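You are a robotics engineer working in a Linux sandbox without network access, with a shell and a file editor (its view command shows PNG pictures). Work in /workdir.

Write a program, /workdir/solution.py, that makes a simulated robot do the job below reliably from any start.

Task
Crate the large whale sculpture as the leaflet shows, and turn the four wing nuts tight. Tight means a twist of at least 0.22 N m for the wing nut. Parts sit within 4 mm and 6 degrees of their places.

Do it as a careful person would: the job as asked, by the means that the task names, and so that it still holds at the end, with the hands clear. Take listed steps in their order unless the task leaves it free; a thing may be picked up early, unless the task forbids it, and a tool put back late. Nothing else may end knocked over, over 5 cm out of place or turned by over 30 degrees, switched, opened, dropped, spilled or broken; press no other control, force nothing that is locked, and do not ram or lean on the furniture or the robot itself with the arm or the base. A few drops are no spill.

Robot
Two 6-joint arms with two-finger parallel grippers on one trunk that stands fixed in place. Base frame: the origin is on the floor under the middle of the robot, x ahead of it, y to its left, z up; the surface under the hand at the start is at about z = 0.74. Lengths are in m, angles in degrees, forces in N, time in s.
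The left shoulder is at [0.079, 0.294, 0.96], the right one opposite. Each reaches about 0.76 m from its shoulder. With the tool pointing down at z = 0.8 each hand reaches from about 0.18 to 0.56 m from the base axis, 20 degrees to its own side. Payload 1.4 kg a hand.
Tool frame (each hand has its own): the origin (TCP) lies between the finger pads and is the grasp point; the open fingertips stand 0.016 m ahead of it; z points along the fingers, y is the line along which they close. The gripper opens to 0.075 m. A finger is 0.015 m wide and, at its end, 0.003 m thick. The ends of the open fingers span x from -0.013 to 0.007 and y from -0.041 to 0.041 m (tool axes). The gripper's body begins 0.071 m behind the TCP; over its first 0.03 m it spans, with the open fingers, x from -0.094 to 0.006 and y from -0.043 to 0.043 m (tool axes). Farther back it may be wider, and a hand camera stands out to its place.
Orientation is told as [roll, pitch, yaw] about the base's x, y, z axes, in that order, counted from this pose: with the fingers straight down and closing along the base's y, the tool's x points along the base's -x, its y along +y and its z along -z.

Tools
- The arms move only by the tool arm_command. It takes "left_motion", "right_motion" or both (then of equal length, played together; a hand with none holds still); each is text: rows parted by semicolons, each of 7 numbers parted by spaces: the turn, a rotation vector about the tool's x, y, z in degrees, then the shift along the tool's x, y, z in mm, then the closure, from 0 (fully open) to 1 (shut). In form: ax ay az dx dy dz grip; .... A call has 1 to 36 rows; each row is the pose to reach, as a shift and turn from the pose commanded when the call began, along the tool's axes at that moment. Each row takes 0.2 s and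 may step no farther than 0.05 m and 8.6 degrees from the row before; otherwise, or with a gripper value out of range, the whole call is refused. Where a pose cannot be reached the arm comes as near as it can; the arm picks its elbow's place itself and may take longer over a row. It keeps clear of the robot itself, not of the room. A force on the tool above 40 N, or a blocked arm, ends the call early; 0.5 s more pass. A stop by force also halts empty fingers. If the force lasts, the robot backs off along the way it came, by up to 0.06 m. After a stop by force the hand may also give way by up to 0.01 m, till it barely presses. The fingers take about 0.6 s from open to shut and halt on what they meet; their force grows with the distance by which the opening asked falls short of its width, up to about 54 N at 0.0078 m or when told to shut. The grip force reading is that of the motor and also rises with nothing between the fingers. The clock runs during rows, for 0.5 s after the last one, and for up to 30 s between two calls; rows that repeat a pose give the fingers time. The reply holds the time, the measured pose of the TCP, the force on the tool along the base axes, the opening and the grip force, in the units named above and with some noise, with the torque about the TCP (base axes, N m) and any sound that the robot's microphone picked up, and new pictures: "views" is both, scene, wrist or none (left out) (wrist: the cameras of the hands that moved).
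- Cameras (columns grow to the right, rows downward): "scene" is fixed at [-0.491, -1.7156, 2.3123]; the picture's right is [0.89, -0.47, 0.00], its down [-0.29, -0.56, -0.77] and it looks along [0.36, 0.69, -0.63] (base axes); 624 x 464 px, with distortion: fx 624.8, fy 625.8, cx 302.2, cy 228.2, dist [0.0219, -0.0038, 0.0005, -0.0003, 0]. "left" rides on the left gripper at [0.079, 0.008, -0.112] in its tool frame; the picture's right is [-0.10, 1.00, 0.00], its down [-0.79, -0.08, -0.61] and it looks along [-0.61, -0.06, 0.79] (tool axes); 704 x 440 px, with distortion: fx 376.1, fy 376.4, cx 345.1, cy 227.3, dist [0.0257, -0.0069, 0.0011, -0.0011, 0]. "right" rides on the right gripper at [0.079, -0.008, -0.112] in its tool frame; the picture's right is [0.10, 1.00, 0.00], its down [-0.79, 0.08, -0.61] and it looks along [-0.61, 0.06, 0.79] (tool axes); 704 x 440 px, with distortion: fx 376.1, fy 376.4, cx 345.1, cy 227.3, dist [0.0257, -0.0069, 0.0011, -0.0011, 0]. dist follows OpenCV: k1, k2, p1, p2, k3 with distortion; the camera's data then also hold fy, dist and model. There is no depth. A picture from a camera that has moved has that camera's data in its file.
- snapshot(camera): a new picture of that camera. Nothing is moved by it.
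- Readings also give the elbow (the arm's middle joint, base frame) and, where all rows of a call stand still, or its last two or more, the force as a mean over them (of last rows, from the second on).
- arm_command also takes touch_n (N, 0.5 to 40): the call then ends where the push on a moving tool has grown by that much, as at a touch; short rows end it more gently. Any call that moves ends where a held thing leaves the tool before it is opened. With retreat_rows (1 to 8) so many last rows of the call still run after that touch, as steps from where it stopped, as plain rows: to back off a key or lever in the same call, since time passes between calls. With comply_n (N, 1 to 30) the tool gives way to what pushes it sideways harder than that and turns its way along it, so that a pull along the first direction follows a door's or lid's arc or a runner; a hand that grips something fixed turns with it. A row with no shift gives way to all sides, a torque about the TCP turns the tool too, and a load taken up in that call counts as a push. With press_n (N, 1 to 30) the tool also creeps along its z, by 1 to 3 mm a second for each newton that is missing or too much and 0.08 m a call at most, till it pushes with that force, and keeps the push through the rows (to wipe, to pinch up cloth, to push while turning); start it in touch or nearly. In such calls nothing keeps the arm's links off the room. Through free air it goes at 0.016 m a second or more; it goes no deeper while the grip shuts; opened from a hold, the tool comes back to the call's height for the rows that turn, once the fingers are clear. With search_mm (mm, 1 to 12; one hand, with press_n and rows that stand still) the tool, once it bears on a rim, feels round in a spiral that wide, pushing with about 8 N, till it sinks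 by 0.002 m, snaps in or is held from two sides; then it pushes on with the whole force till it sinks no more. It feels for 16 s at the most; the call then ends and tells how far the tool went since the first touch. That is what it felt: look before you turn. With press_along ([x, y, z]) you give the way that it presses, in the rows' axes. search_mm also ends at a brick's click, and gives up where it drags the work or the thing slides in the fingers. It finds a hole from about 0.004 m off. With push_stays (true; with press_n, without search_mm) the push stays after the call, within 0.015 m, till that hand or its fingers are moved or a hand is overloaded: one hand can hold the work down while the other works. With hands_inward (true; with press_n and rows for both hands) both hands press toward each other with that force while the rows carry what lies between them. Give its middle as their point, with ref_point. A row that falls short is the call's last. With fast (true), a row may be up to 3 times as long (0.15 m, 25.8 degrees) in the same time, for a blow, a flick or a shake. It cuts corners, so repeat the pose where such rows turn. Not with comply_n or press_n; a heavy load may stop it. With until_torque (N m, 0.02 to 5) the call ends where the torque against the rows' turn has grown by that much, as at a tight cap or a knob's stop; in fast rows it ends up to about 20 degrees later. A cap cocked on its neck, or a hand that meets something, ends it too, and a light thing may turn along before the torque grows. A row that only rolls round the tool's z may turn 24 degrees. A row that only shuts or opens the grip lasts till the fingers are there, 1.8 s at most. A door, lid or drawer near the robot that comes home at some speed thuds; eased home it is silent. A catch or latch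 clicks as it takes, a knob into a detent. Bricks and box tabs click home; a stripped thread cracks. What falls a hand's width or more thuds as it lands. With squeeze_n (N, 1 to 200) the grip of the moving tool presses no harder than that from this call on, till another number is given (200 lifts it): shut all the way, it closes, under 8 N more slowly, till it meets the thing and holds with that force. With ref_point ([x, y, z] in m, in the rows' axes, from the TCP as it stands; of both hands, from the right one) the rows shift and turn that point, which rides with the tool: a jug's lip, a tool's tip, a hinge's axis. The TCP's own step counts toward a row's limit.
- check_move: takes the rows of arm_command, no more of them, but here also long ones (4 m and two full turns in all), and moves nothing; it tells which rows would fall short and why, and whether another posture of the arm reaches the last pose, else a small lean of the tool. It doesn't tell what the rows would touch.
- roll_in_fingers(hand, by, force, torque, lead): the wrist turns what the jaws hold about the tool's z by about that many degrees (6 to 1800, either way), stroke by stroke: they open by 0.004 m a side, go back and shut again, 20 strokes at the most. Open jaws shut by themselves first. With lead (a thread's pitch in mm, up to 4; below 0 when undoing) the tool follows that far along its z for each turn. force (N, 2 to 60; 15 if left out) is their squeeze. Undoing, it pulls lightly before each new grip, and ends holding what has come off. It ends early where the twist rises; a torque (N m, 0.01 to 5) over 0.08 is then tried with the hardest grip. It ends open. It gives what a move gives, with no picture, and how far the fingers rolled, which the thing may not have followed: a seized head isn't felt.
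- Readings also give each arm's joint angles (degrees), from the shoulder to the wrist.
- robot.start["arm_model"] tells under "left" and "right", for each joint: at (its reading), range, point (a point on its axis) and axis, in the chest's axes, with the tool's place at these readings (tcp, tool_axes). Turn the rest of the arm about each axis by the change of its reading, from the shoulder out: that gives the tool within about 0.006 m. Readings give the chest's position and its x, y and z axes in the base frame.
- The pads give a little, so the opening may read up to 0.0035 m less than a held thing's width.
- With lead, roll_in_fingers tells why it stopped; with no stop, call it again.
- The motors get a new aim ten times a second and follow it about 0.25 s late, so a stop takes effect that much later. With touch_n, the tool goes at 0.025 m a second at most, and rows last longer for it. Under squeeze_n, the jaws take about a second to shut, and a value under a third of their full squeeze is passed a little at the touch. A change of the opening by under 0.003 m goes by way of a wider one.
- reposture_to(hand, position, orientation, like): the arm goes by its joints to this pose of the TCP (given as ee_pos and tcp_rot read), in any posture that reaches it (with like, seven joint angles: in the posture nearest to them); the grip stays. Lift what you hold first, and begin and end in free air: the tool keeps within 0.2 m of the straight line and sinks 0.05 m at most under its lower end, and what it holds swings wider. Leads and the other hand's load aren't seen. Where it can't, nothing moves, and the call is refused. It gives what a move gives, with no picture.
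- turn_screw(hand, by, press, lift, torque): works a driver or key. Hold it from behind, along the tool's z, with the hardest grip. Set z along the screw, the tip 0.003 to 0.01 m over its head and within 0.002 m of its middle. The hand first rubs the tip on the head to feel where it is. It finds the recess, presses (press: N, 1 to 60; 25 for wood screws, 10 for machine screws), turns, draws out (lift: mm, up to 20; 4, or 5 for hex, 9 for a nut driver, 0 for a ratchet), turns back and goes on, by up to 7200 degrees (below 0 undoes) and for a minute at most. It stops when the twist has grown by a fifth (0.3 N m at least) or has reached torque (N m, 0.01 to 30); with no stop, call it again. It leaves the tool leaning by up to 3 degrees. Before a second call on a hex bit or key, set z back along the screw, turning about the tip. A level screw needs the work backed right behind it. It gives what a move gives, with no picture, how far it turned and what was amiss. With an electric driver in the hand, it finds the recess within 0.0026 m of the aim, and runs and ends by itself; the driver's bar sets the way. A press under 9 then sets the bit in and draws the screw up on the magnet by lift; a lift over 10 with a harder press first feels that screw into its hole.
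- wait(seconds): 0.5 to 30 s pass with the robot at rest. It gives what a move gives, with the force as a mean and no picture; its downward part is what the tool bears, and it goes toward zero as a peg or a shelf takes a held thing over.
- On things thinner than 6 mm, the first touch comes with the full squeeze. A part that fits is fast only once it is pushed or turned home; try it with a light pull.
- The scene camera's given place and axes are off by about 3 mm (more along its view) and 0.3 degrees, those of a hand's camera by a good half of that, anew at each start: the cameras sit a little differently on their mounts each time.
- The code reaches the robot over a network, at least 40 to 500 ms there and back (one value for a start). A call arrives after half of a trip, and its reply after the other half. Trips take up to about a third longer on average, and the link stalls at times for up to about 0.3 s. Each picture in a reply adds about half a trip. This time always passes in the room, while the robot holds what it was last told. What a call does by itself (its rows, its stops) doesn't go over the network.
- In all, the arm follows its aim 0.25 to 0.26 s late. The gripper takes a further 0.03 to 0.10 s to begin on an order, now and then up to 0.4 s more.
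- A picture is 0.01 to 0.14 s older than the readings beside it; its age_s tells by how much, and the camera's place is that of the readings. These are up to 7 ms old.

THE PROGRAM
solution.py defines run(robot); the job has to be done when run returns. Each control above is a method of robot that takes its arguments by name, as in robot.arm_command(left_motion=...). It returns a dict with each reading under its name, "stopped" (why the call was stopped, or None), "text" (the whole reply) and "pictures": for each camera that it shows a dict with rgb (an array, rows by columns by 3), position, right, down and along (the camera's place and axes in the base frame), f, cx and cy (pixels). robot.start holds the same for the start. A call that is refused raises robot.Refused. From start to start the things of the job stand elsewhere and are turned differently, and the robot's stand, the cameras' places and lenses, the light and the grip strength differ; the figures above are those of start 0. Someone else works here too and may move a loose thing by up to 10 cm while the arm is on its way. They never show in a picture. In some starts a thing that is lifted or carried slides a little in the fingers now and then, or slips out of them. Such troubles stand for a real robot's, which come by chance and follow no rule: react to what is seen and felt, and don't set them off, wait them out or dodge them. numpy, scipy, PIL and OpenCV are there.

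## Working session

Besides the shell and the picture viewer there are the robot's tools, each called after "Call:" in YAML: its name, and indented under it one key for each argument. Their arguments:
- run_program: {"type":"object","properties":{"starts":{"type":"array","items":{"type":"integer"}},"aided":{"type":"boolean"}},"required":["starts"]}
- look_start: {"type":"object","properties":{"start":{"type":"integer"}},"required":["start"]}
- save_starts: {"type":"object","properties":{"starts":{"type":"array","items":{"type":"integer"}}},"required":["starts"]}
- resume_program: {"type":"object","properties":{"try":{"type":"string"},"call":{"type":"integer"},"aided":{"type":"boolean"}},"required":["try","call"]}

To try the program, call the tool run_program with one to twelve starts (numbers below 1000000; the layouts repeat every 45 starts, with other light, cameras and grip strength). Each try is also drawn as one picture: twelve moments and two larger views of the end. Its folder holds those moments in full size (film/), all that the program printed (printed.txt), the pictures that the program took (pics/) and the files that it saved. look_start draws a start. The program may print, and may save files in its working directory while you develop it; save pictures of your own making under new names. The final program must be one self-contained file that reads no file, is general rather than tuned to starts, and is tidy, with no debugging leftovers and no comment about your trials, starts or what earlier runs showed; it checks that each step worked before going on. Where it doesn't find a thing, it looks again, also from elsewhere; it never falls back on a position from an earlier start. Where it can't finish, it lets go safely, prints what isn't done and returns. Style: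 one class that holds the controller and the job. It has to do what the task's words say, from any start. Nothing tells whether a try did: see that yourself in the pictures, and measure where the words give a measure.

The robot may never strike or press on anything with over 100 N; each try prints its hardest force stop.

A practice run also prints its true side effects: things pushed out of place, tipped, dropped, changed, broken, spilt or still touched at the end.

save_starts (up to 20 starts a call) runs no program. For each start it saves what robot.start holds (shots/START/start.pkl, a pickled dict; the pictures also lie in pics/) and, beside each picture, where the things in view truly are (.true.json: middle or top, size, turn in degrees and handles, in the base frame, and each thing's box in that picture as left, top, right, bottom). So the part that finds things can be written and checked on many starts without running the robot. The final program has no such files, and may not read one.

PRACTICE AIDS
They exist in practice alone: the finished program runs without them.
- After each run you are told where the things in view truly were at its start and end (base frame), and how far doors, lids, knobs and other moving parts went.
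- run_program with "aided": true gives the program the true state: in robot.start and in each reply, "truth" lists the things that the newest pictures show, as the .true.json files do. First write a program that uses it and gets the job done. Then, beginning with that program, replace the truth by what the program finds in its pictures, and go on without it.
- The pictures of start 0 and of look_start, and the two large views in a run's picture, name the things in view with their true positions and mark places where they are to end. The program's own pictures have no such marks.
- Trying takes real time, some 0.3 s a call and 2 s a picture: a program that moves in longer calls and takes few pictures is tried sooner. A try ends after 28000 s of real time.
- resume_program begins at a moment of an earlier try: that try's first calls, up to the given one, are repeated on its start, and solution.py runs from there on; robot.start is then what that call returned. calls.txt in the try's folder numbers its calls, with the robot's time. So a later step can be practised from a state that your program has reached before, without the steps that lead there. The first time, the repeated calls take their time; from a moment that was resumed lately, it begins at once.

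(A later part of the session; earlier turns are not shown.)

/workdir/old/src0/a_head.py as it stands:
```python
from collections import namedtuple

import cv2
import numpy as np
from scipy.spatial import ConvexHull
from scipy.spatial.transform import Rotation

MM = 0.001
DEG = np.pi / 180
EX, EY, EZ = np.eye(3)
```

```bash
cd /workdir && ls && wc -l src/*.py *.py && cat src/a_head.py src/b_geom.py src/c_shape.py
```

```text
__pycache__
ba.py
calfit.py
dev.py
explib.py
harness.py
kin.py
old
pics
replay.py
runs
shots
show.py
sim.py
solution.py
src
start0
t_b.py
t_d.py
t_d2.py
t_f.py
t_l.py
t_m.py
t_n.py
t_n2.py
t_r.py
t_s.py
t_w.py
t_w2.py
t_x.py
t_y.py
t_z.py
tmp
tools_lay.py
tools_sheet.py
    18 src/a_head.py
   104 src/b_geom.py
   149 src/c_shape.py
   194 src/d_parts.py
   167 src/e_view.py
   152 src/f_arm.py
   654 src/g_job.py
   173 src/h_plan.py
   219 src/i_carry.py
    37 ba.py
    85 calfit.py
    52 dev.py
    44 explib.py
    73 harness.py
    45 kin.py
    38 replay.py
    29 show.py
    58 sim.py
    16 solution.py
    15 t_b.py
    16 t_d.py
    12 t_d2.py
    33 t_f.py
    23 t_l.py
    15 t_m.py
    13 t_n.py
    27 t_n2.py
    16 t_r.py
    17 t_s.py
    18 t_w.py
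    36 t_w2.py
     5 t_x.py
    15 t_y.py
    36 t_z.py
    17 tools_lay.py
    12 tools_sheet.py
  2633 total
"""Crates the large whale sculpture: cradles, whale, posts, two rounds of slats, lid and four wing nuts.

All poses are 4 x 4 matrices in the crate's frame, whose origin is the middle of the base's top face. The arms' readings
are some degrees off, so one Kalman filter estimates their errors together with the poses of the things, from the edges
of each thing's model fitted to the hand cameras' pictures.
"""
from types import SimpleNamespace as Record

import cv2
import numpy as np
from scipy.optimize import linear_sum_assignment
from scipy.spatial import ConvexHull
from scipy.spatial.distance import cdist
from scipy.spatial.transform import Rotation

MM = 0.001
DEG = np.pi / 180
EX, EY, EZ = np.eye(3)


# ---------------------------------------------------------------- rigid poses

def among(item, items):
    return any(item is other for other in items)


def unit(v):
    v = np.asarray(v, float)
    return v / np.maximum(np.linalg.norm(v, axis=-1, keepdims=True), 1e-12)


def norm(v):
    return np.linalg.norm(v, axis=-1)


def wrap(angle, period=2 * np.pi):
    return (angle + period / 2) % period - period / 2


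def turn(vector):
    vector = np.asarray(vector, float)
    return cv2.Rodrigues(vector)[0] if vector.ndim == 1 else Rotation.from_rotvec(vector).as_matrix()


def rotvec(R):
    return Rotation.from_matrix(R).as_rotvec()


def pose(p=(0, 0, 0), R=np.eye(3)):
    p = np.asarray(p, float)
    T = np.zeros(np.broadcast_shapes(p.shape[:-1], R.shape[:-2]) + (4, 4))
    T[..., :3, :3], T[..., :3, 3], T[..., 3, 3] = R, p, 1
    return T


def flat(x, y, z, yaw=0.0):
    """An upright pose from millimetres and degrees."""
    return pose(np.array([x, y, z]) * MM, turn(EZ * yaw * DEG))


def inv(T):
    R = np.swapaxes(T[..., :3, :3], -1, -2)
    return pose(-(R @ T[..., :3, 3:])[..., 0], R)


def apply(T, points):
    points = np.asarray(points, float)
    if points.ndim == 1:
        return T[..., :3, :3] @ points + T[..., :3, 3]
    return points @ np.swapaxes(T[..., :3, :3], -1, -2) + T[..., None, :3, 3]


def shifted(T, d):
    return pose(T[..., :3, 3] + d, T[..., :3, :3])


def swung(T, vector, point):
    """T turned by a rotation vector about a point."""
    return pose(point, turn(vector)) @ shifted(T, -np.asarray(point))


def nudge(T, d):
    """T moved by d = (shift, rotation vector) in its own axes."""
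    return T @ pose(d[..., :3], turn(d[..., 3:]))


def offset(A, B):
    """The d for which nudge(A, d) is B."""
    D = inv(A) @ B
    return np.concatenate([D[..., :3, 3], rotvec(D[..., :3, :3])], -1)


def adjoint(T):
    """Takes a small nudge in the axes of T to the same motion in the axes that T is given in."""
    A = np.zeros((6, 6))
    A[:3, :3] = A[3:, 3:] = T[:3, :3]
    A[:3, 3:] = np.cross(T[:3, 3], T[:3, :3].T).T
    return A


def yaw_of(T):
    return np.arctan2(T[..., 1, 0], T[..., 0, 0])


def spread(shift_mm, turn_deg, axes=np.eye(3)):
    """Covariance of a nudge from its standard deviations along the columns of axes."""
    A = np.kron(np.eye(2), axes) * np.r_[np.ones(3) * shift_mm * MM, np.ones(3) * turn_deg * DEG]
    return A @ A.T


def grid(area, pitch, level):
    """Points on a level that fill the area between two corners."""
    return np.stack(np.meshgrid(*[np.arange(a, b, pitch) for a, b in np.transpose(area)], [level]), -1).reshape(-1, 3)


def varied(poses, costs, count):
    """The indices of the cheapest poses that differ well from one another."""
    costs, chosen = costs.copy(), []
    while len(chosen) < count and np.isfinite(costs.min()):
        chosen.append(costs.argmin())
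        costs[norm(offset(poses[chosen[-1]], poses) / np.repeat([0.02, 14 * DEG], 3)) < 1] = np.inf
    return chosen


# ---------------------------------------------------------------- shapes: edges to see and convex solids to avoid

def rectangle(w, h, x=0.0, y=0.0):
    return np.array([(-w, -h), (w, -h), (w, h), (-w, h)]) / 2 + (x, y)


def circle(radius, x=0.0, y=0.0, n=12):
    a = np.arange(n) * 2 * np.pi / n
    return np.c_[np.cos(a), np.sin(a)] * radius * (1 + 0.66 * (1 / np.cos(np.pi / n) - 1)) + (x, y)


def edge(a, b, n1, n2):
    """A straight edge, in millimetres, between faces with the normals n1 and n2."""
    return [("edge", np.array([a, b, unit(n1), unit(n2)], float))]


def rim(outline, z, up=1, hollow=False):
    """The edges round a level face, or round a hole in it; the outline runs anticlockwise."""
    return [piece for a, b in zip(outline, np.roll(outline, -1, 0))
            for piece in edge((*a, z), (*b, z), EZ * up, EZ * up if hollow else (b[1] - a[1], a[0] - b[0], 0))]


def prism(outline, z0, z1, bevel=0.0):
    outline = np.asarray(outline, float)
    along = unit(np.roll(outline, -1, 0) - outline)
    sides = np.c_[along[:, 1], -along[:, 0], np.zeros(len(along))]
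    pieces = rim(outline, z0 + bevel, -1) + rim(outline, z1 - bevel)
    for k, p in enumerate(outline):
        if np.cross(sides[k - 1], sides[k])[2] > 0.55:
            pieces += edge((*p, z0 + 1), (*p, z1 - 1), sides[k - 1], sides[k])
    return pieces


def pocket(outline, depth):
    floor = []
    for a, b in zip(outline, np.roll(outline, -1, 0)):
        wall = unit([a[1] - b[1], b[0] - a[0], 0]) - 0.45 * EZ
        floor += edge((*a, -depth), (*b, -depth), wall, wall)
    return rim(outline, 0, hollow=True) + floor


def tube(*stations):
    """A round body through stations (x, y, z, radius); its outline depends on the view."""
    return [("tube", np.array([a, b], float)) for a, b in zip(stations, stations[1:])]


def solid(corners):
    return [("solid", np.array(corners, float))]


def block(outline, z0, z1):
    return solid([(*p, z) for p in outline for z in (z0, z1)])


def moved(pieces, T):
    result = []
    for kind, data in pieces:
        data, places = data.copy(), 2 if kind == "edge" else len(data)
        data[:, :3] = data[:, :3] @ T[:3, :3].T
        data[:places, :3] += T[:3, 3] / MM
        result.append((kind, data))
    return result


def stood_up(pieces):
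    """Pieces drawn in the xy plane, turned into the xz plane."""
    return moved(pieces, pose(R=turn(EX * np.pi / 2)))


def make_shape(pieces, pitch, wide=1.0):
    """Samples the pieces every pitch millimetres into arrays in metres; its tubes are so much wider along y."""
    edges, tubes, planes, corners = [np.zeros((0, 12))], [np.zeros((0, 9))], [], []
    for kind, data in pieces:
        if kind == "solid":
            planes.append(np.unique(ConvexHull(data * MM).equations.round(6), axis=0))
            corners.append(data * MM)
            continue
        step = data[1] - data[0]
        n = max(1, round(norm(step) / pitch))
        line = (data[0] + np.outer((np.arange(n) + 0.5) / n, step)) * MM
        if kind == "edge":
            edges.append(np.c_[line, np.tile(np.r_[unit(step), data[2], data[3]], (n, 1))])
        else:
            tubes += [np.c_[line, np.tile(np.r_[unit(step[:3]), step[3] / norm(step[:3]), side], (n, 1))]
                      for side in (1, -1)]
    most = max(len(p) for p in planes)
    low, high = np.vstack(corners).min(0), np.vstack(corners).max(0)
    shape = Record(edges=np.vstack(edges), tubes=np.vstack(tubes), corners=corners, middle=(low + high) / 2,
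                   half=(high - low) / 2, pitch=pitch, stretch=np.array([1, wide, 1]),
                   planes=np.array([p[np.arange(most) % len(p)] for p in planes]))
    trial = np.random.default_rng(0).uniform(low, high, (1500, 3))
    shape.core = trial[distance(shape, trial) < -1.2 * MM][:24]
    return shape


def outline(shape, eye, every=1):
    """Points and tangents of the shape's edges, and which of them face each eye; all in the shape's frame."""
    E, U, eye = shape.edges[::every], shape.tubes[::every | 1], eye[..., None, :]
    ray = unit(eye - E[:, :3])
    facing = np.maximum((ray * E[:, 6:9]).sum(-1), (ray * E[:, 9:12]).sum(-1)) > 0.08
    points, tangents = np.broadcast_to(E[:, :3], ray.shape), np.broadcast_to(E[:, 3:6], ray.shape)
    if not len(U):
        return points, tangents, facing
    ray = unit(eye / shape.stretch - U[:, :3])
    across = U[:, 4:7] - ray * (ray * U[:, 4:7]).sum(-1, keepdims=True)
    lean = np.clip(U[:, 7] / np.maximum(norm(across), 0.02), -1, 1)[..., None]
    normal = U[:, 8:] * np.sqrt(1 - lean ** 2) * np.cross(ray, unit(across)) - lean * unit(across)
    return (np.concatenate([points, (U[:, :3] + U[:, 3:4] * normal) * shape.stretch], -2),
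            np.concatenate([tangents, np.cross(ray, normal) * shape.stretch], -2),
            np.concatenate([facing, np.abs(lean[..., 0]) < 1], -1))


def distance(shape, points):
    """A lower bound of each point's distance from the shape, below zero inside it."""
    planes = shape.planes.reshape(-1, 4).astype(np.float32)
    heights = planes[:, :3] @ points.reshape(-1, 3).T.astype(np.float32) + planes[:, 3:]
    return heights.reshape(*shape.planes.shape[:2], -1).max(1).min(0).reshape(points.shape[:-1])


def gaps_to(scenery, middles, radii, most):
    """The gap, up to most, between each ball and the nearest of some [(shape, pose)]."""
    points, radii = np.ascontiguousarray(middles.reshape(-1, 3).T), np.broadcast_to(radii, middles.shape[:-1]).ravel()
    gaps, low, high = np.full(len(radii), most), (points - radii).min(1), (points + radii).max(1)
    for shape, T in scenery:
        middle, half = apply(T, shape.middle), np.abs(T[:3, :3]) @ shape.half + most
        if (middle + half > low).all() and (middle - half < high).all():
            local = T[:3, :3].T @ (points - middle[:, None])
            near = np.flatnonzero((np.abs(local) - shape.half[:, None]).max(0) - radii < gaps)
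            if len(near):
                gaps[near] = np.minimum(gaps[near], distance(shape, local[:, near].T + shape.middle) - radii[near])
    return gaps.reshape(middles.shape[:-1])


def hidden(shape, eye, points):
    """Which points lie behind the shape; all in the shape's frame."""
    length = norm(points - eye)
    rays = (points - eye) / length[:, None]
    depth, radius = rays @ (shape.middle - eye), norm(shape.half)
    near = np.flatnonzero((np.sum((shape.middle - eye) ** 2) - depth ** 2 < radius ** 2) & (depth - radius < length))
    result = np.zeros(len(points), bool)
    if len(near):
        slope = np.tensordot(rays[near], shape.planes[..., :3], (1, 2)) + 1e-12
        t = -(shape.planes[..., :3] @ eye + shape.planes[..., 3] + 0.4 * MM) / slope
        enter = np.maximum(np.where(slope < 0, t, -np.inf).max(2), 0)
        leave = np.minimum(np.where(slope > 0, t, np.inf).min(2), length[near, None])
        result[near] = (enter < leave).any(1)
    return result
```

```bash
cd /workdir && cat src/d_parts.py
```

```text
# ---------------------------------------------------------------- the kit (millimetres)

TABLE = -25.7
RODS = [(x, y) for x in (63, -63) for y in (118, -118)]
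ROD_TOP = 111.5
SLOTS = (22.0, -64.0)
SUNK = -4.8                 # the floor of the slots and sockets
POST_TOP = SUNK + 95
LID_TOP = POST_TOP + 9.5
RACK_FLOOR = 6.0


def base_shape():
    plate = rectangle(168, 278)
    pieces = prism(plate, -11, 0) + block(plate, TABLE, SUNK - 1) + block(rectangle(206, 290), TABLE, -14)
    for x, y in RODS:
        pieces += pocket(rectangle(29.2, 29.2, x, y), -SUNK) + block(circle(2.7, x, y, 6), SUNK, ROD_TOP)
        pieces += tube((x, y, 0, 2.8), (x, y, 85, 2.8)) + tube((x, y, 88, 2.95), (x, y, 109, 2.95))
        pieces += rim(circle(2.2, x, y, 6), ROD_TOP, hollow=True)
    for y in SLOTS:
        pieces += pocket(rectangle(59, 17.2, 0, y), -SUNK)
    return make_shape(pieces, 3.5)


def post_shape():
    """Its grooves face +x and +y."""
    a, g, d = 14, 4.5, 7.5
    section = [(-a, -a), (a, -a), (a, -g), (d, -g), (d, g), (a, g), (a, a), (g, a), (g, d), (-g, d), (-g, a), (-a, a)]
    pieces = prism(section, 0, 95, 1.0) + rim(circle(3.5), 95, 1, True) + rim(circle(3.5), 0, -1, True)
    for x0, y0, x1, y1 in ((-a, -a, d, d), (0, -a, a, -g), (-a, 0, -g, a), (g, g, a, a)):
        pieces += block([(x0, y0), (x1, y0), (x1, y1), (x0, y1)], 0.5, 94.5)
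    return make_shape(pieces, 2.5)


def cradle_shape():
    pieces = prism([(-28.7, 0.3), (28.7, 0.3), (28.7, 35.3), (22.6, 35.3), (0, 17.6), (-22.6, 35.3), (-28.7, 35.3)], -7.8, 7.8)
    for s in (1, -1):
        pieces += block([(-s, 0), (29 * s, 0), (29 * s, 35.5), (22.6 * s, 35.5), (-s, 17)], -8, 8)
    return make_shape(stood_up(pieces), 2.0)


def slat_pieces(length):
    a, e = length / 2, length / 2 - 13.8
    half = [(e, 4.5), (e, 0.3), (a, 0.3), (a, 43.7), (e, 43.7), (e, 39.5)]
    pieces = prism(half + [(-x, z) for x, z in half[::-1]], -4, 4) + block(rectangle(length, 35, 0, 22), -4, 4)
    for s in (1, -1):
        pieces += block(rectangle(a - e, 44, s * (a + e) / 2, 22), -4, 4)
    return stood_up(pieces)


def rack_places():
    return [flat(0, 34 * (k - 1.5), RACK_FLOOR) for k in range(4)]


def rack_shape(length, filled):
    pieces = prism(rectangle(length, 136), 0, 16.5) + block(rectangle(length, 136), 0, 16.2)
    for place in rack_places() if filled else ():
        pieces += moved(slat_pieces(length), place)
    return make_shape(pieces, 4.0)


def lid_shape():
    top, bar = LID_TOP - POST_TOP, rectangle(21.2, 130)
    pieces = prism(rectangle(272, 162), 0, top) + prism(bar, top, 30.5) + block(bar, top, 31)
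    pieces += block(rectangle(272, 40), 0, top)
    for s in (1, -1):
        pieces += rim(rectangle(192, 21, 0, 30.5 * s), top, hollow=True)
        pieces += block(rectangle(272, 40, 0, 61 * s), 0, top) + block(rectangle(40, 162, 116 * s), 0, top)
        for r in (1, -1):
            pieces += rim(circle(3.85, 118 * s, 63 * r, 8), top, hollow=True)
    return make_shape(pieces, 4.0)


def nut_shape():
    wing = np.array([(7.6, 2.5), (13.2, 4.8), (17.8, 11), (17.5, 16.3), (14.6, 18.3), (9.3, 16.1), (6.5, 9)])
    pieces = tube((0, 0, 0.5, 7.9), (0, 0, 8.3, 7.8)) + block(circle(7.7, n=10), 0, 8.8) + rim(circle(3.4), 8.8, hollow=True)
    pieces += rim(circle(7.7, n=16), 8.8) + rim(circle(7.8, n=16), 0, -1) + rim(circle(3.4), 0, -1, True)
    for yaw in (0, 180):
        pieces += moved(stood_up(prism(wing, -1.7, 1.7) + block(wing, -1.8, 1.8)), flat(0, 0, 0, yaw))
    return make_shape(pieces, 1.5)


def whale_shape():
    """Its head points along +x."""
    wide = 1.11
    body = [(-54, 28.8, 3.5), (-44, 24.6, 5.5), (-32, 21.2, 8.5), (-18, 20, 12.2), (0, 20.6, 16.8), (20, 20.1, 19.7),
            (40, 20.2, 19.9), (54, 19, 18.9), (66, 17.7, 14.4), (74, 17.6, 10), (79, 18, 5.8)]
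    fins = [[(50.7, 23, 12.1), (43.9, 35.6, 8.2), (33.6, 42.8, 6), (9.2, 51.2, 2.3), (20.2, 36.2, 4.2), (30.5, 22, 12.7)],
            [(-51.8, 5, 28.1), (-62.5, 22.2, 30.3), (-80.6, 38, 33.2), (-76.3, 18.8, 31.7), (-70.5, 0, 31.6)]]
    pieces = tube(*[(x, 0, z, r) for x, z, r in body])
    rings = [[(x, y * wide, z + up) for y, up in circle(0.95 * r, n=10)] for x, z, r in [*body[::2], (83, 18, 2)]]
    for a, b in zip(rings, rings[1:]):
        pieces += solid(a + b)
    for fin in fins:
        for s in (1, -1):
            points = np.array(fin, float) * (1, s, 1)
            pieces += [piece for a, b in zip(points, points[1:]) for piece in edge(a, b, EZ, -EZ)]
            pieces += solid(np.vstack([points + 0.3 * EZ, points - 0.3 * EZ]))
    return make_shape(pieces, 3.0, wide)


def hold(point, axis, width, cost, depth=5.0):
    """A way to pinch a part: the point lies between the pads, depth ahead of the TCP, and the fingers close along axis."""
    return Record(point=np.array(point, float), axis=unit(axis), width=width, cost=cost, pad=np.array([depth / 4 - 4, 0, depth]))


def make_part(name, shape, colour, holds=(), twins=(), lying=(), period=180, guises=(0,), skews=(), weight=0.0):
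    """twins: axes of half turns that leave it the same; lying: turns that bring it to its other ways of resting;
    guises: yaws at which it looks much the same; skews: turns that the closing fingers may give it."""
    corners = np.vstack(shape.corners)
    rests = [pose()] + [pose(-np.r_[(R @ shape.middle)[:2], (corners @ R.T)[:, 2].min()], R)
                        for R in (turn(np.array(v) * DEG) for v in lying)]
    grasps = []
    for h in holds:
        middles, radii = spread_hand(hand_balls(0), (h.width + 3) * MM)
        for y in (h.axis, -h.axis):
            z = turn(np.outer(np.arange(0, 360, 6) * DEG, y)) @ unit(np.cross(y, np.cross(y, EZ)))
            R = np.stack([np.cross(y, z), np.broadcast_to(y, z.shape), z], -1)
            G = pose((h.point - R @ h.pad) * MM, R)
            grasps += [(T, h.point * MM, h.width * MM, h.cost) for T in G[(distance(shape, apply(G, middles)) > radii).all(1)]]
    grasps, pinches, widths, costs = map(np.array, zip(*grasps)) if grasps else [()] * 4
    return Record(name=name, shape=shape, colour=colour, rests=rests, period=period * DEG, weight=weight,
                  twins=[pose()] + [swung(pose(), unit(axis) * np.pi, shape.middle) for axis in twins],
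                  guises=[flat(0, 0, 0, yaw) for yaw in guises], grasps=grasps, pinches=pinches, widths=widths, costs=costs,
                  skews=[np.zeros(3)] + [np.array(skew) * sign * DEG for skew in skews for sign in (1, -1)])


def make_kit():
    kit = Record(base=make_part("base", base_shape(), "wood"))
    kit.cradle = make_part(
        "cradle", cradle_shape(), "grey", twins=[EZ], lying=[(90, 0, 0), (0, 90, 0), (180, 0, 0)],
        skews=[EZ * 12, EZ * 24, EZ * 36],
        holds=[hold((0, 0, 14), EY, 16, 0), hold((0, 0, 24), EX, 58, 0.5), hold((0, 0, 29), EX, 58, 2, 11),
               *[hold((x, 0, 22), EY, 16, 0.4) for x in (17, -17)], *[hold((x, 0, 28), EY, 16, 2, 11) for x in (24, -24)]])
    kit.whale = make_part(
        "whale", whale_shape(), "red", period=360, weight=1.0, skews=[EZ * 12, EZ * 24],
        holds=[hold((x, 0, 23), turn(EX * roll) @ EY, 44, abs(x - 24) / 20 + 4 * abs(roll))
               for x in (14, 24, 34) for roll in (0, 0.2, -0.2, 0.4, -0.4)])
    kit.post = make_part(
        "post", post_shape(), "wood", period=360, guises=(0, 90, 180, 270), twins=[(1, 1, 0)], lying=[(90, 0, 0)], weight=0.4,
        skews=[EZ * 12, EZ * 24],
        holds=[hold((0, 0, z), axis, 28, abs(z - 47.5) / 80) for z in (12, 30, 47.5, 65, 83) for axis in (EX, EY)])
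    kit.racks = {}
    for name, length, along in (("long", 220, (0, 25, -25, 50, -50)), ("short", 110, (0, 12, -12, 24, -24))):
        setattr(kit, name, make_part(
            name + " slat", make_shape(slat_pieces(length), 3.0), "wood", twins=[EZ, EX, EY], lying=[(90, 0, 0)],
            weight=length / 500, holds=[hold((x, 0, z), EY, 8, (x / 35) ** 2) for x in along for z in (30, 14)]))
        kit.racks[name] = [make_part(name + " rack", rack_shape(length, filled), "wood") for filled in (True, False)]
    kit.lid = make_part(
        "lid", lid_shape(), "wood", twins=[EZ], weight=2.0, skews=[EY * 6, EY * 12],
        holds=[hold((0, y, 23), EX, 21, abs(y) / 10) for y in (0, 12, -12)])
    kit.nut = make_part(
        "nut", nut_shape(), "grey", twins=[EZ], skews=[EZ * 15, EZ * 30],
        holds=[hold((0, 0, 6), EY, 16, 0, 11.5), hold((0, 0, 13), EX, 35.6, 1, 9)])
    return kit


def make_steps(kit):
    """The leaflet's steps, each a list of seats. rise: how far above its seat a part meets the crate;
    drops: from how far above it the part may be left to slide home."""
    def seat(part, x, y, z, yaw, mouth, drops=(0,)):
        return Record(part=part, T=flat(x, y, z, yaw), rise=(mouth - z) * MM, drops=np.array(drops) * MM, thing=None)

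    def slats(z):
        drops = (0, 10, 20, 30) if z else (0, 15, 30, 45, 60, 72)
        return ([seat(kit.long, x, 0, z, 90, POST_TOP, drops) for x in (63, -63)]
                + [seat(kit.short, 0, y, z, 0, POST_TOP, drops) for y in (118, -118)])

    return {"cradles": [seat(kit.cradle, 0, y, SUNK, 0, 0) for y in SLOTS],
            "whale": [seat(kit.whale, 0, 0, 15, -90, 32)],
            "posts": [seat(kit.post, x, y, SUNK, yaw, ROD_TOP) for (x, y), yaw in zip(RODS, (180, 90, 270, 0))],
            "lower slats": slats(0), "upper slats": slats(44),
            "lid": [seat(kit.lid, 0, 0, POST_TOP, 90, ROD_TOP)],
            "wing nuts": [seat(kit.nut, x, y, ROD_TOP - 2, 0, ROD_TOP) for x, y in RODS]}


def stand_shape():
    """The robot's own platform, the arms' feet and the mast, in the robot's frame."""
    pieces = block(rectangle(300, 846, 13), 785, 878) + block(circle(60, -60, n=6), 878, 1600)
    for y in (300, -300):
        pieces += block(circle(70, 55, y, 8), 878, 1020)
    return make_shape(pieces, 10.0)


def room_shape():
    """What stands round the work: the wall on the left and the leaflet with the box beside it."""
    leaflet = solid([(x, y, z) for y in (-260, 270) for x, z in ((252, TABLE), (397, 235), (480, TABLE))])
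    return make_shape(leaflet + block(rectangle(1500, 100, 0, 650), -300, 900)
                      + block(rectangle(200, 340, 420, 430), TABLE, 90), 10.0)


PLATE_POINTS = np.array([(x, y, 0) for x in (-70, -25, 25, 70) for y in (-125, -80, -25, 45, 90, 125)]) * MM
```

```bash
cd /workdir && cat src/e_view.py src/f_arm.py
```

```text
# ---------------------------------------------------------------- pictures and the fitting of shapes to them

def make_view(picture):
    """A picture with its lens; T is to hold the camera's pose and free is 0 where the robot is in the way."""
    rgb = np.ascontiguousarray(picture["rgb"])
    free = np.zeros(rgb.shape[:2], np.uint8)
    free[3:-3, 3:-3] = 1
    return Record(f=np.array([picture["f"], picture.get("fy", picture["f"])]), c=np.array([picture["cx"], picture["cy"]]),
                  dist=np.array(picture.get("dist", np.zeros(5)), float), free=free, slopes={}, T=np.eye(4),
                  smooth=cv2.GaussianBlur(rgb.astype(np.float32), (0, 0), 0.7))


def pixels(view, points):
    """Pixels of points given in the camera's frame."""
    z = np.maximum(points[..., 2], 1e-3)
    x, y = np.clip(points[..., 0] / z, -1.6, 1.6), np.clip(points[..., 1] / z, -1.6, 1.6)
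    k1, k2, p1, p2, k3 = view.dist
    r2 = x * x + y * y
    k = 1 + r2 * (k1 + r2 * (k2 + r2 * k3))
    return np.stack([x * k + 2 * p1 * x * y + p2 * (r2 + 2 * x * x),
                     y * k + p1 * (r2 + 2 * y * y) + 2 * p2 * x * y], -1) * view.f + view.c


def project(view, points):
    return pixels(view, apply(inv(view.T), points))


def cells(view, uv):
    """Row and column of the nearest pixel, which is on the border for all that lies outside."""
    h, w = view.free.shape
    return np.clip(uv[..., 1] + 0.5, 0, h - 1).astype(int), np.clip(uv[..., 0] + 0.5, 0, w - 1).astype(int)


def sample(image, uv):
    """The image's values between its pixels; uv has two leading axes."""
    return cv2.remap(image, uv.astype(np.float32), None, cv2.INTER_LINEAR)


def silhouette(view, bodies, grow=0):
    """The mask of the convex hulls of some sets of points."""
    mask = np.zeros_like(view.free)
    for corners in bodies:
        corners = apply(inv(view.T), corners)
        if (corners[:, 2] > 0.015).all():
            cv2.fillConvexPoly(mask, cv2.convexHull(pixels(view, corners).round().astype(np.int32)), 1)
    return cv2.dilate(mask, cv2.getStructuringElement(cv2.MORPH_ELLIPSE, (2 * grow + 1, 2 * grow + 1)))


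def visible_edges(view, shape, T, others=()):
    """The points and tangents, in the shape's frame, of the edges that neither it nor others [(shape, pose)] hide."""
    points, tangents, keep = outline(shape, apply(inv(T), view.T[:3, 3]))
    keep = keep & (view.free[cells(view, project(view, apply(T, points)))] > 0)
    points, tangents = points[keep], tangents[keep]
    for other, P in [(shape, T), *others]:
        keep = ~hidden(other, apply(inv(P), view.T[:3, 3]), apply(inv(P) @ T, points))
        points, tangents = points[keep], tangents[keep]
    return points, tangents


def trace(view, points, tangents, T):
    """Pixels and unit normals in the picture of edge points in the frame T, and how long 1 mm of edge looks."""
    C = inv(view.T) @ T
    uv = pixels(view, apply(C, points))
    along = pixels(view, apply(C, points + tangents * MM)) - uv
    return uv, unit(along[..., ::-1] * (1, -1)), norm(along)


def slope_map(view, blur):
    """Edge strength from 0 to 255 for eight directions, each widened by blur pixels."""
    if blur not in view.slopes:
        image = np.sqrt(view.smooth + 4)
        gx, gy = (cv2.Sobel(image, -1, *d, scale=1 / 8) for d in ((1, 0), (0, 1)))
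        xx, xy, yy = (cv2.transform(a * b, np.ones((1, 3))) for a, b in ((gx, gx), (gx, gy), (gy, gy)))
        size = np.sqrt((xx - yy) ** 2 + 4 * xy ** 2) + 1e-9
        strength = 255 * size / (size + 0.04) * view.free
        kernel = cv2.getStructuringElement(cv2.MORPH_ELLIPSE, (2 * blur - 1, 2 * blur - 1))
        maps = []
        for a in np.arange(8) * np.pi / 4:
            match = np.maximum(((xx - yy) * float(np.cos(a)) + 2 * xy * float(np.sin(a))) / size, 0) ** 2
            match = cv2.dilate((match * match * strength).astype(np.uint8), kernel)
            maps.append(cv2.GaussianBlur(match, (0, 0), 0.3 + 0.6 * blur))
        view.slopes[blur] = np.stack(maps)
    return view.slopes[blur]


def edge_support(view, shape, tries, blur, mask=None, most=120):
    """For each pose in tries, the summed strength of the shape's edges and their number, as parts of all its edges."""
    every = max(1, (len(shape.edges) + len(shape.tubes)) // most)
    mask, strength, number = view.free if mask is None else mask, [], []
    for T in np.array_split(tries, 1 + len(tries) // 1000):
        points, tangents, facing = outline(shape, apply(inv(T), view.T[:3, 3]), every)
        uv, normals, _ = trace(view, points, tangents, T)
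        direction = np.round(np.arctan2(normals[..., 1], normals[..., 0]) * 8 / np.pi).astype(int) % 8
        row, column = cells(view, uv)
        seen = facing & (mask[row, column] > 0)
        total = np.maximum(facing.sum(1), 1)
        strength.append((slope_map(view, blur)[direction, row, column] * seen).sum(1) / 255 / total)
        number.append(seen.sum(1) / total)
    return np.concatenate(strength), np.concatenate(number)


def climb(score, T, cov, blurs, count=250):
    """Random search round T, from coarse to fine, for the pose with the best score(tries, blur)."""
    rng, best = np.random.default_rng(0), 0.0
    for blur in blurs:
        steps = rng.standard_normal((count, 6)) @ np.linalg.cholesky(cov + 1e-14 * np.eye(6)).T
        steps[0] = 0
        scores = score(nudge(T, steps), blur)
        elite = steps[np.argsort(-scores)[:count // 12]]
        T, best, cov = nudge(T, elite[0]), scores.max(), 0.6 * np.cov(elite.T) + 0.12 * cov
    return T, best


def nearest_edges(view, uv, normals, reach):
    """For each pixel, the offset along its normal of the most fitting edge, and that edge's weight."""
    steps = np.arange(-reach - 1.5, reach + 1.6, 0.5)
    line = uv[:, None] + normals[:, None] * steps[:, None]
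    side = normals[:, None, ::-1] * (1, -1)
    profile = sum(sample(view.smooth, line + k * side) for k in (-1.2, 0, 1.2)) / 3
    slope = norm(profile[:, 2:] - profile[:, :-2])
    strength = slope[:, 1:-1] * 10 / np.sqrt(profile[:, 2:-2].mean(2) + 10)
    peak = (slope[:, 1:-1] >= slope[:, :-2]) & (slope[:, 1:-1] > slope[:, 2:])
    weight = peak * view.free[cells(view, line[:, 2:-2])] * strength ** 2 / (strength ** 2 + 36)
    best, k = (weight * np.exp(-(steps[2:-2] / reach) ** 2)).argmax(1), np.arange(len(uv))
    a, b, c = slope[k, best], slope[k, best + 1], slope[k, best + 2]
    return steps[best + 2] + 0.25 * (a - c) / np.minimum(a - 2 * b + c, -1e-6) * peak[k, best], weight[k, best]


def pixel_jacobian(view, points, normals, T):
    """How far the pixels of points in the frame T move along their normals as T is nudged."""
    C = inv(view.T) @ T
    X = apply(C, points)
    g = np.c_[normals * view.f, -(normals * view.f * X[:, :2]).sum(1) / X[:, 2]] / X[:, 2:] @ C[:3, :3]
    return np.c_[g, np.cross(points, g)]


def fit_shape(views, shape, T, cov, others=(), reaches=(5, 3, 2, 2), start=None):
    """Fits the shape's pose to pictures; cov is how far T may be off. share is the part of the edges that was found."""
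    prior, now = np.linalg.inv(cov), T if start is None else start
    for reach in reaches:
        matches = []
        for view in views:
            points, tangents = visible_edges(view, shape, now, others)
            if len(points) >= 6:
                uv, normals, length = trace(view, points, tangents, now)
                gap, weight = nearest_edges(view, uv, normals, reach)
                size = np.minimum(length * shape.pitch / 4, 1)
                matches.append((view, points, normals, uv + normals * gap[:, None], weight, size))
        if not matches:
            return Record(T=T, info=np.zeros((6, 6)), share=0.0, seen=0.0)
        weight, size = (np.concatenate([m[k] for m in matches]) for k in (4, 5))
        for _ in range(4):
            miss = np.concatenate([((found - project(v, apply(now, p))) * n).sum(1) for v, p, n, found, *_ in matches])
            J = np.vstack([pixel_jacobian(v, p, n, now) for v, p, n, *_ in matches])
            w = size * weight / (1 + (miss / (0.3 * reach)) ** 2) ** 2
            info = J.T @ (J * w[:, None])
            now = nudge(now, np.linalg.solve(info + prior, J.T @ (w * miss) - prior @ offset(T, now)))
    good = (np.abs(miss) < 1.2) * np.minimum(weight * 2, 1)
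    return Record(T=now, info=info, share=(good * size).sum() / size.sum(), seen=size.sum())


def tints(view):
    """Red and blue against green, as logarithms, and the brightness."""
    image = np.log(cv2.GaussianBlur(view.smooth, (0, 0), 1.0) + 6)
    return image[..., 0] - image[..., 1], image[..., 2] - image[..., 1], image[..., 1]


# ---------------------------------------------------------------- the arms

LIMITS = np.radians([[-148, 173], [-88, 118], [24, 175], [-88, 88], [2, 178], [-118, 118]]).T
FRICTION = np.radians([0.24, 0.55, 0.30, 0.22, 0.25, 0.25])      # how far a moving joint trails its aim
STIFFNESS = np.array([80.0, 80.0, 80.0, 12.0, 10.0, 10.0])       # N m a radian
# An arm's errors, as (expected, standard deviation): each joint's offset, a share that changes from posture to posture,
# its play, its give per N m and its play under weight; then the nudge of the arm's root and that of its tool.
ERRORS = [(np.zeros(6), np.radians([1.0, 1.0, 1.0, 3.0, 3.0, 3.0])),
          (np.zeros(6), np.radians([0.08, 0.08, 0.08, 0.12, 0.12, 0.12])),
          (np.radians([0.11, 0.05, 0.03, 0.03, 0.03, 0.03]), np.radians(np.full(6, 0.04))),
          (np.radians([0.0, 0.04, 0.04, 0.4, 0.3, 0.3]), np.radians([0.001, 0.03, 0.05, 0.15, 0.2, 0.2])),
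          (np.radians([0.0, 0.0, 0.0, 0.1, 0.14, 0.05]), np.radians([0.001, 0.001, 0.001, 0.1, 0.06, 0.06])),
          (np.zeros(6), np.r_[np.array([10, 10, 5]) * MM, np.radians([0.3, 0.3, 0.3])]),
          (np.zeros(6), np.r_[np.full(3, 2.5 * MM), np.radians([0.25, 0.25, 0.25])])]
ARM_STATES = 6 * len(ERRORS)
LOCAL, ROOT, TOOL = slice(6, 12), slice(30, 36), slice(36, 42)


def about(axis, angle):
    T = np.zeros(np.shape(angle) + (4, 4))
    i, j = (axis + 1) % 3, (axis + 2) % 3
    T[..., axis, axis] = T[..., 3, 3] = 1
    T[..., i, i] = T[..., j, j] = np.cos(angle)
    T[..., j, i] = np.sin(angle)
    T[..., i, j] = -T[..., j, i]
    return T


def shoulder(side):
    return np.array([0.06, -0.3 * side, 0.96])


def chain(side, q):
    """The frames after each joint and the tool's, in the robot's frame; side is 1 on the right and -1 on the left."""
    steps = ((shoulder(side), 2, side), ((0.02, 0, 0), 1, 1), ((0, 0, 0.264), 1, 1), ((-0.06, 0, 0.245), 1, 1),
             ((0, 0, 0.074), 0, side), ((0, 0, 0), 1, 1))
    frames = [np.eye(4)]
    for k, (step, axis, sign) in enumerate(steps):
        joint = about(axis, sign * q[..., k])
        joint[..., :3, 3] = step
        frames.append(frames[-1] @ joint)
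    return frames[1:] + [frames[-1] @ pose((0.044, 0.1663 * side, 0), np.array([[1, 0, 0], [0, 0, side], [0, -side, 0]]))]


def joint_axes(side, frames):
    """Each joint's point and direction."""
    axes = [sign * F[..., :3, axis] for F, axis, sign in zip(frames, (2, 1, 1, 1, 0, 1), (side, 1, 1, 1, side, 1))]
    return np.stack([F[..., :3, 3] for F in frames[:6]], -2), np.stack(axes, -2)


def jacobian(side, frames):
    """How the joints nudge the tool, in its own axes."""
    points, axes = joint_axes(side, frames)
    R, p = frames[6][:3, :3], frames[6][:3, 3]
    return np.vstack([(np.cross(axes, p - points) @ R).T, (axes @ R).T])


def joints_for(side, T):
    """The joint angles that put the tool at T; the elbow is straight where T is out of reach."""
    w = apply(T, (-0.044, 0, -0.1663)) - shoulder(side)
    q1 = np.arctan2(w[..., 1], w[..., 0])
    z = (about(2, -q1) @ T)[..., :3, 2]
    q5 = np.arccos(np.clip(side * z[..., 1], -1, 1))
    pitch = wrap(np.arctan2(z[..., 0], z[..., 2]) - np.pi / 2) + np.pi / 2
    out, up = np.hypot(w[..., 0], w[..., 1]) - 0.02 - 0.074 * np.sin(pitch), w[..., 2] - 0.074 * np.cos(pitch)
    upper, fore = 0.264, np.hypot(0.06, 0.245)
    bend = np.arccos(np.clip((out ** 2 + up ** 2 - upper ** 2 - fore ** 2) / (2 * upper * fore), -1, 1))
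    q2 = np.arctan2(out, up) - np.arctan2(fore * np.sin(bend), upper + fore * np.cos(bend))
    q3 = bend + np.arctan2(0.06, 0.245)
    x = (about(0, -side * q5) @ about(1, -pitch) @ about(2, -q1) @ T)[..., :3, 0]
    return np.stack([side * q1, q2, q3, pitch - q2 - q3, q5, np.arctan2(-x[..., 2], x[..., 0])], -1)


def weight_torques(side, frames, load=0.0):
    """The torque on each joint from the arm's own weight and from a load in newtons."""
    points, axes = joint_axes(side, frames)
    links = (points[..., 1:4, :] + points[..., 2:5, :]) / 2
    places = [*np.moveaxis(links, -2, 0), points[..., 4, :], apply(frames[6], (-0.035, 0, -0.1)), frames[6][..., :3, 3]]
    torques = 0
    for place, newtons, last in zip(places, (12.8, 8.8, 4.4, 3.4, 7.8, load), (1, 2, 3, 4, 5, 5)):
        arm = place[..., None, :] - points
        torques = torques + newtons * (arm[..., 0] * axes[..., 1] - arm[..., 1] * axes[..., 0]) * (np.arange(6) <= last)
    return torques


def strain(q, margin=2):
    """How awkward a posture is: infinite beyond the joints' range, and growing toward its ends."""
    room = np.minimum(q - LIMITS[0], LIMITS[1] - q) / DEG
    cost = (np.maximum(1 - room / (12, 12, 25, 12, 35, 12), 0) ** 2).sum(-1)
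    return np.where(room.min(-1) > margin, cost, np.inf)


def finger_bodies(width):
    """The corners of the convex pieces of the fingers and of the gripper's body, in the tool's frame."""
    pieces = ([(6.5, 16, 0, 3), (-5, 16, 0, 3), (-29, -10, 0.5, 7), (7, -10, 0.5, 7)],
              [(7, -10, 0.5, 7), (-29, -10, 0.5, 7), (-55, -36, 1.5, 17), (-55, -61, 2, 25), (8.5, -61, 2, 25), (8, -51, 2, 25)],
              [(-55, -36, 1.5, 17), (-96, -51, 2, 25), (-96, -61, 2, 25), (-55, -61, 2, 25)])
    bodies = [np.array([(x, s * (width / MM / 2 + y), z) for x, z, *faces in piece for y in faces]) * MM
              for piece in pieces for s in (1, -1)]
    return bodies + [np.array([(x, y, z) for x in (7, -97) for y in (-half, half) for z in levels]) * MM
                     for half, levels in ((43, (-71, -86)), (37, (-61, -71)))]


def fingertip_shape():
    """The outline of the open fingers' ends as the hand's camera sees it."""
    pieces = block(rectangle(100, 90, -45), -86, -80)
    for s in (1, -1):
        line = np.array([(7, 44.6, -10), (6.5, 40.3, 16.5), (6.5, 37.5, 16), (-4.5, 37.5, 16), (-27, 37.5, -10)]) * (1, s, 1)
        pieces += [piece for a, b in zip(line, line[1:]) for piece in edge(a, b, EX, -EZ)]
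    return make_shape(pieces, 1.5)


def tool_turn(heading, tilt, yaw=0.0):
    """The tool's axes when it leans by tilt toward the heading and is rolled by yaw; all in degrees."""
    return turn(EZ * heading * DEG) @ turn(EY * -tilt * DEG) @ turn(EZ * yaw * DEG) * (-1, 1, -1)


def lookouts(side):
    """Postures well above the bench from which to search it."""
    poses = [pose(shoulder(side) + (radius, 0, height), tool_turn(0, tilt, yaw)) for radius in (0.26, 0.34, 0.42, 0.5)
             for height in (0.0, 0.07, 0.14) for tilt in (-12, 4, 20, 35) for yaw in (-70, -35, 0, 35, 70)]
    postures = joints_for(side, np.array(poses))
    postures = postures[strain(postures) < 0.3]
    return np.concatenate([postures + np.eye(6)[0] * heading * DEG for heading in range(-60, 70, 14)])


def hand_balls(side):
    """Balls that cover the hand: middle, radius and the finger (1, -1, or 0 for none) that each moves with."""
    balls = []
    for z, edge_x, thick in ((14.4, -6.5, 3.2), (9, -11.5, 4), (2, -18, 5), (-7, -26, 6.5), (-19, -38, 11), (-33, -52, 17),
                             (-48, -80, 24)):
        r = thick / 2
        for x in np.linspace(7 - r, edge_x + r, int((7 - edge_x - thick) / max(4.5, 1.4 * r)) + 2):
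            balls += [(x, s * r, z, r, s) for s in (1, -1)]
    balls += [(x, y, -73, 15, 0) for x in (-4, -30, -57, -84) for y in (-32, -11, 11, 32)]
    balls += [(-46, 0, z, 34, 0) for z in (-110, -145, -180)] + [(x, -4 * side, -119, 8, 0) for x in (0, 20, 40, 58)]
    return np.array(balls + [(83, -8 * side, -118, 17, 0)]) * (MM, MM, MM, MM, 1)


def spread_hand(balls, width):
    """Middles and radii of the hand's balls at an opening."""
    return balls[:, :3] + np.multiply.outer(width, balls[:, 4:] * EY / 2), balls[:, 3]


def arm_balls(side, frames):
    """Middles and radii of balls that cover the wrist and the forearm."""
    elbow, wrist = frames[2][..., :3, 3], frames[3][..., :3, 3]
    middles = [apply(frames[4], (-0.07, 0.0, 0.0)), frames[4][..., :3, 3]]
    middles += [wrist + (elbow - wrist) * k / 4 for k in range(5)]
    return np.stack(middles, -2), np.array([48, 38, 42, 38, 38, 38, 48]) * MM
```

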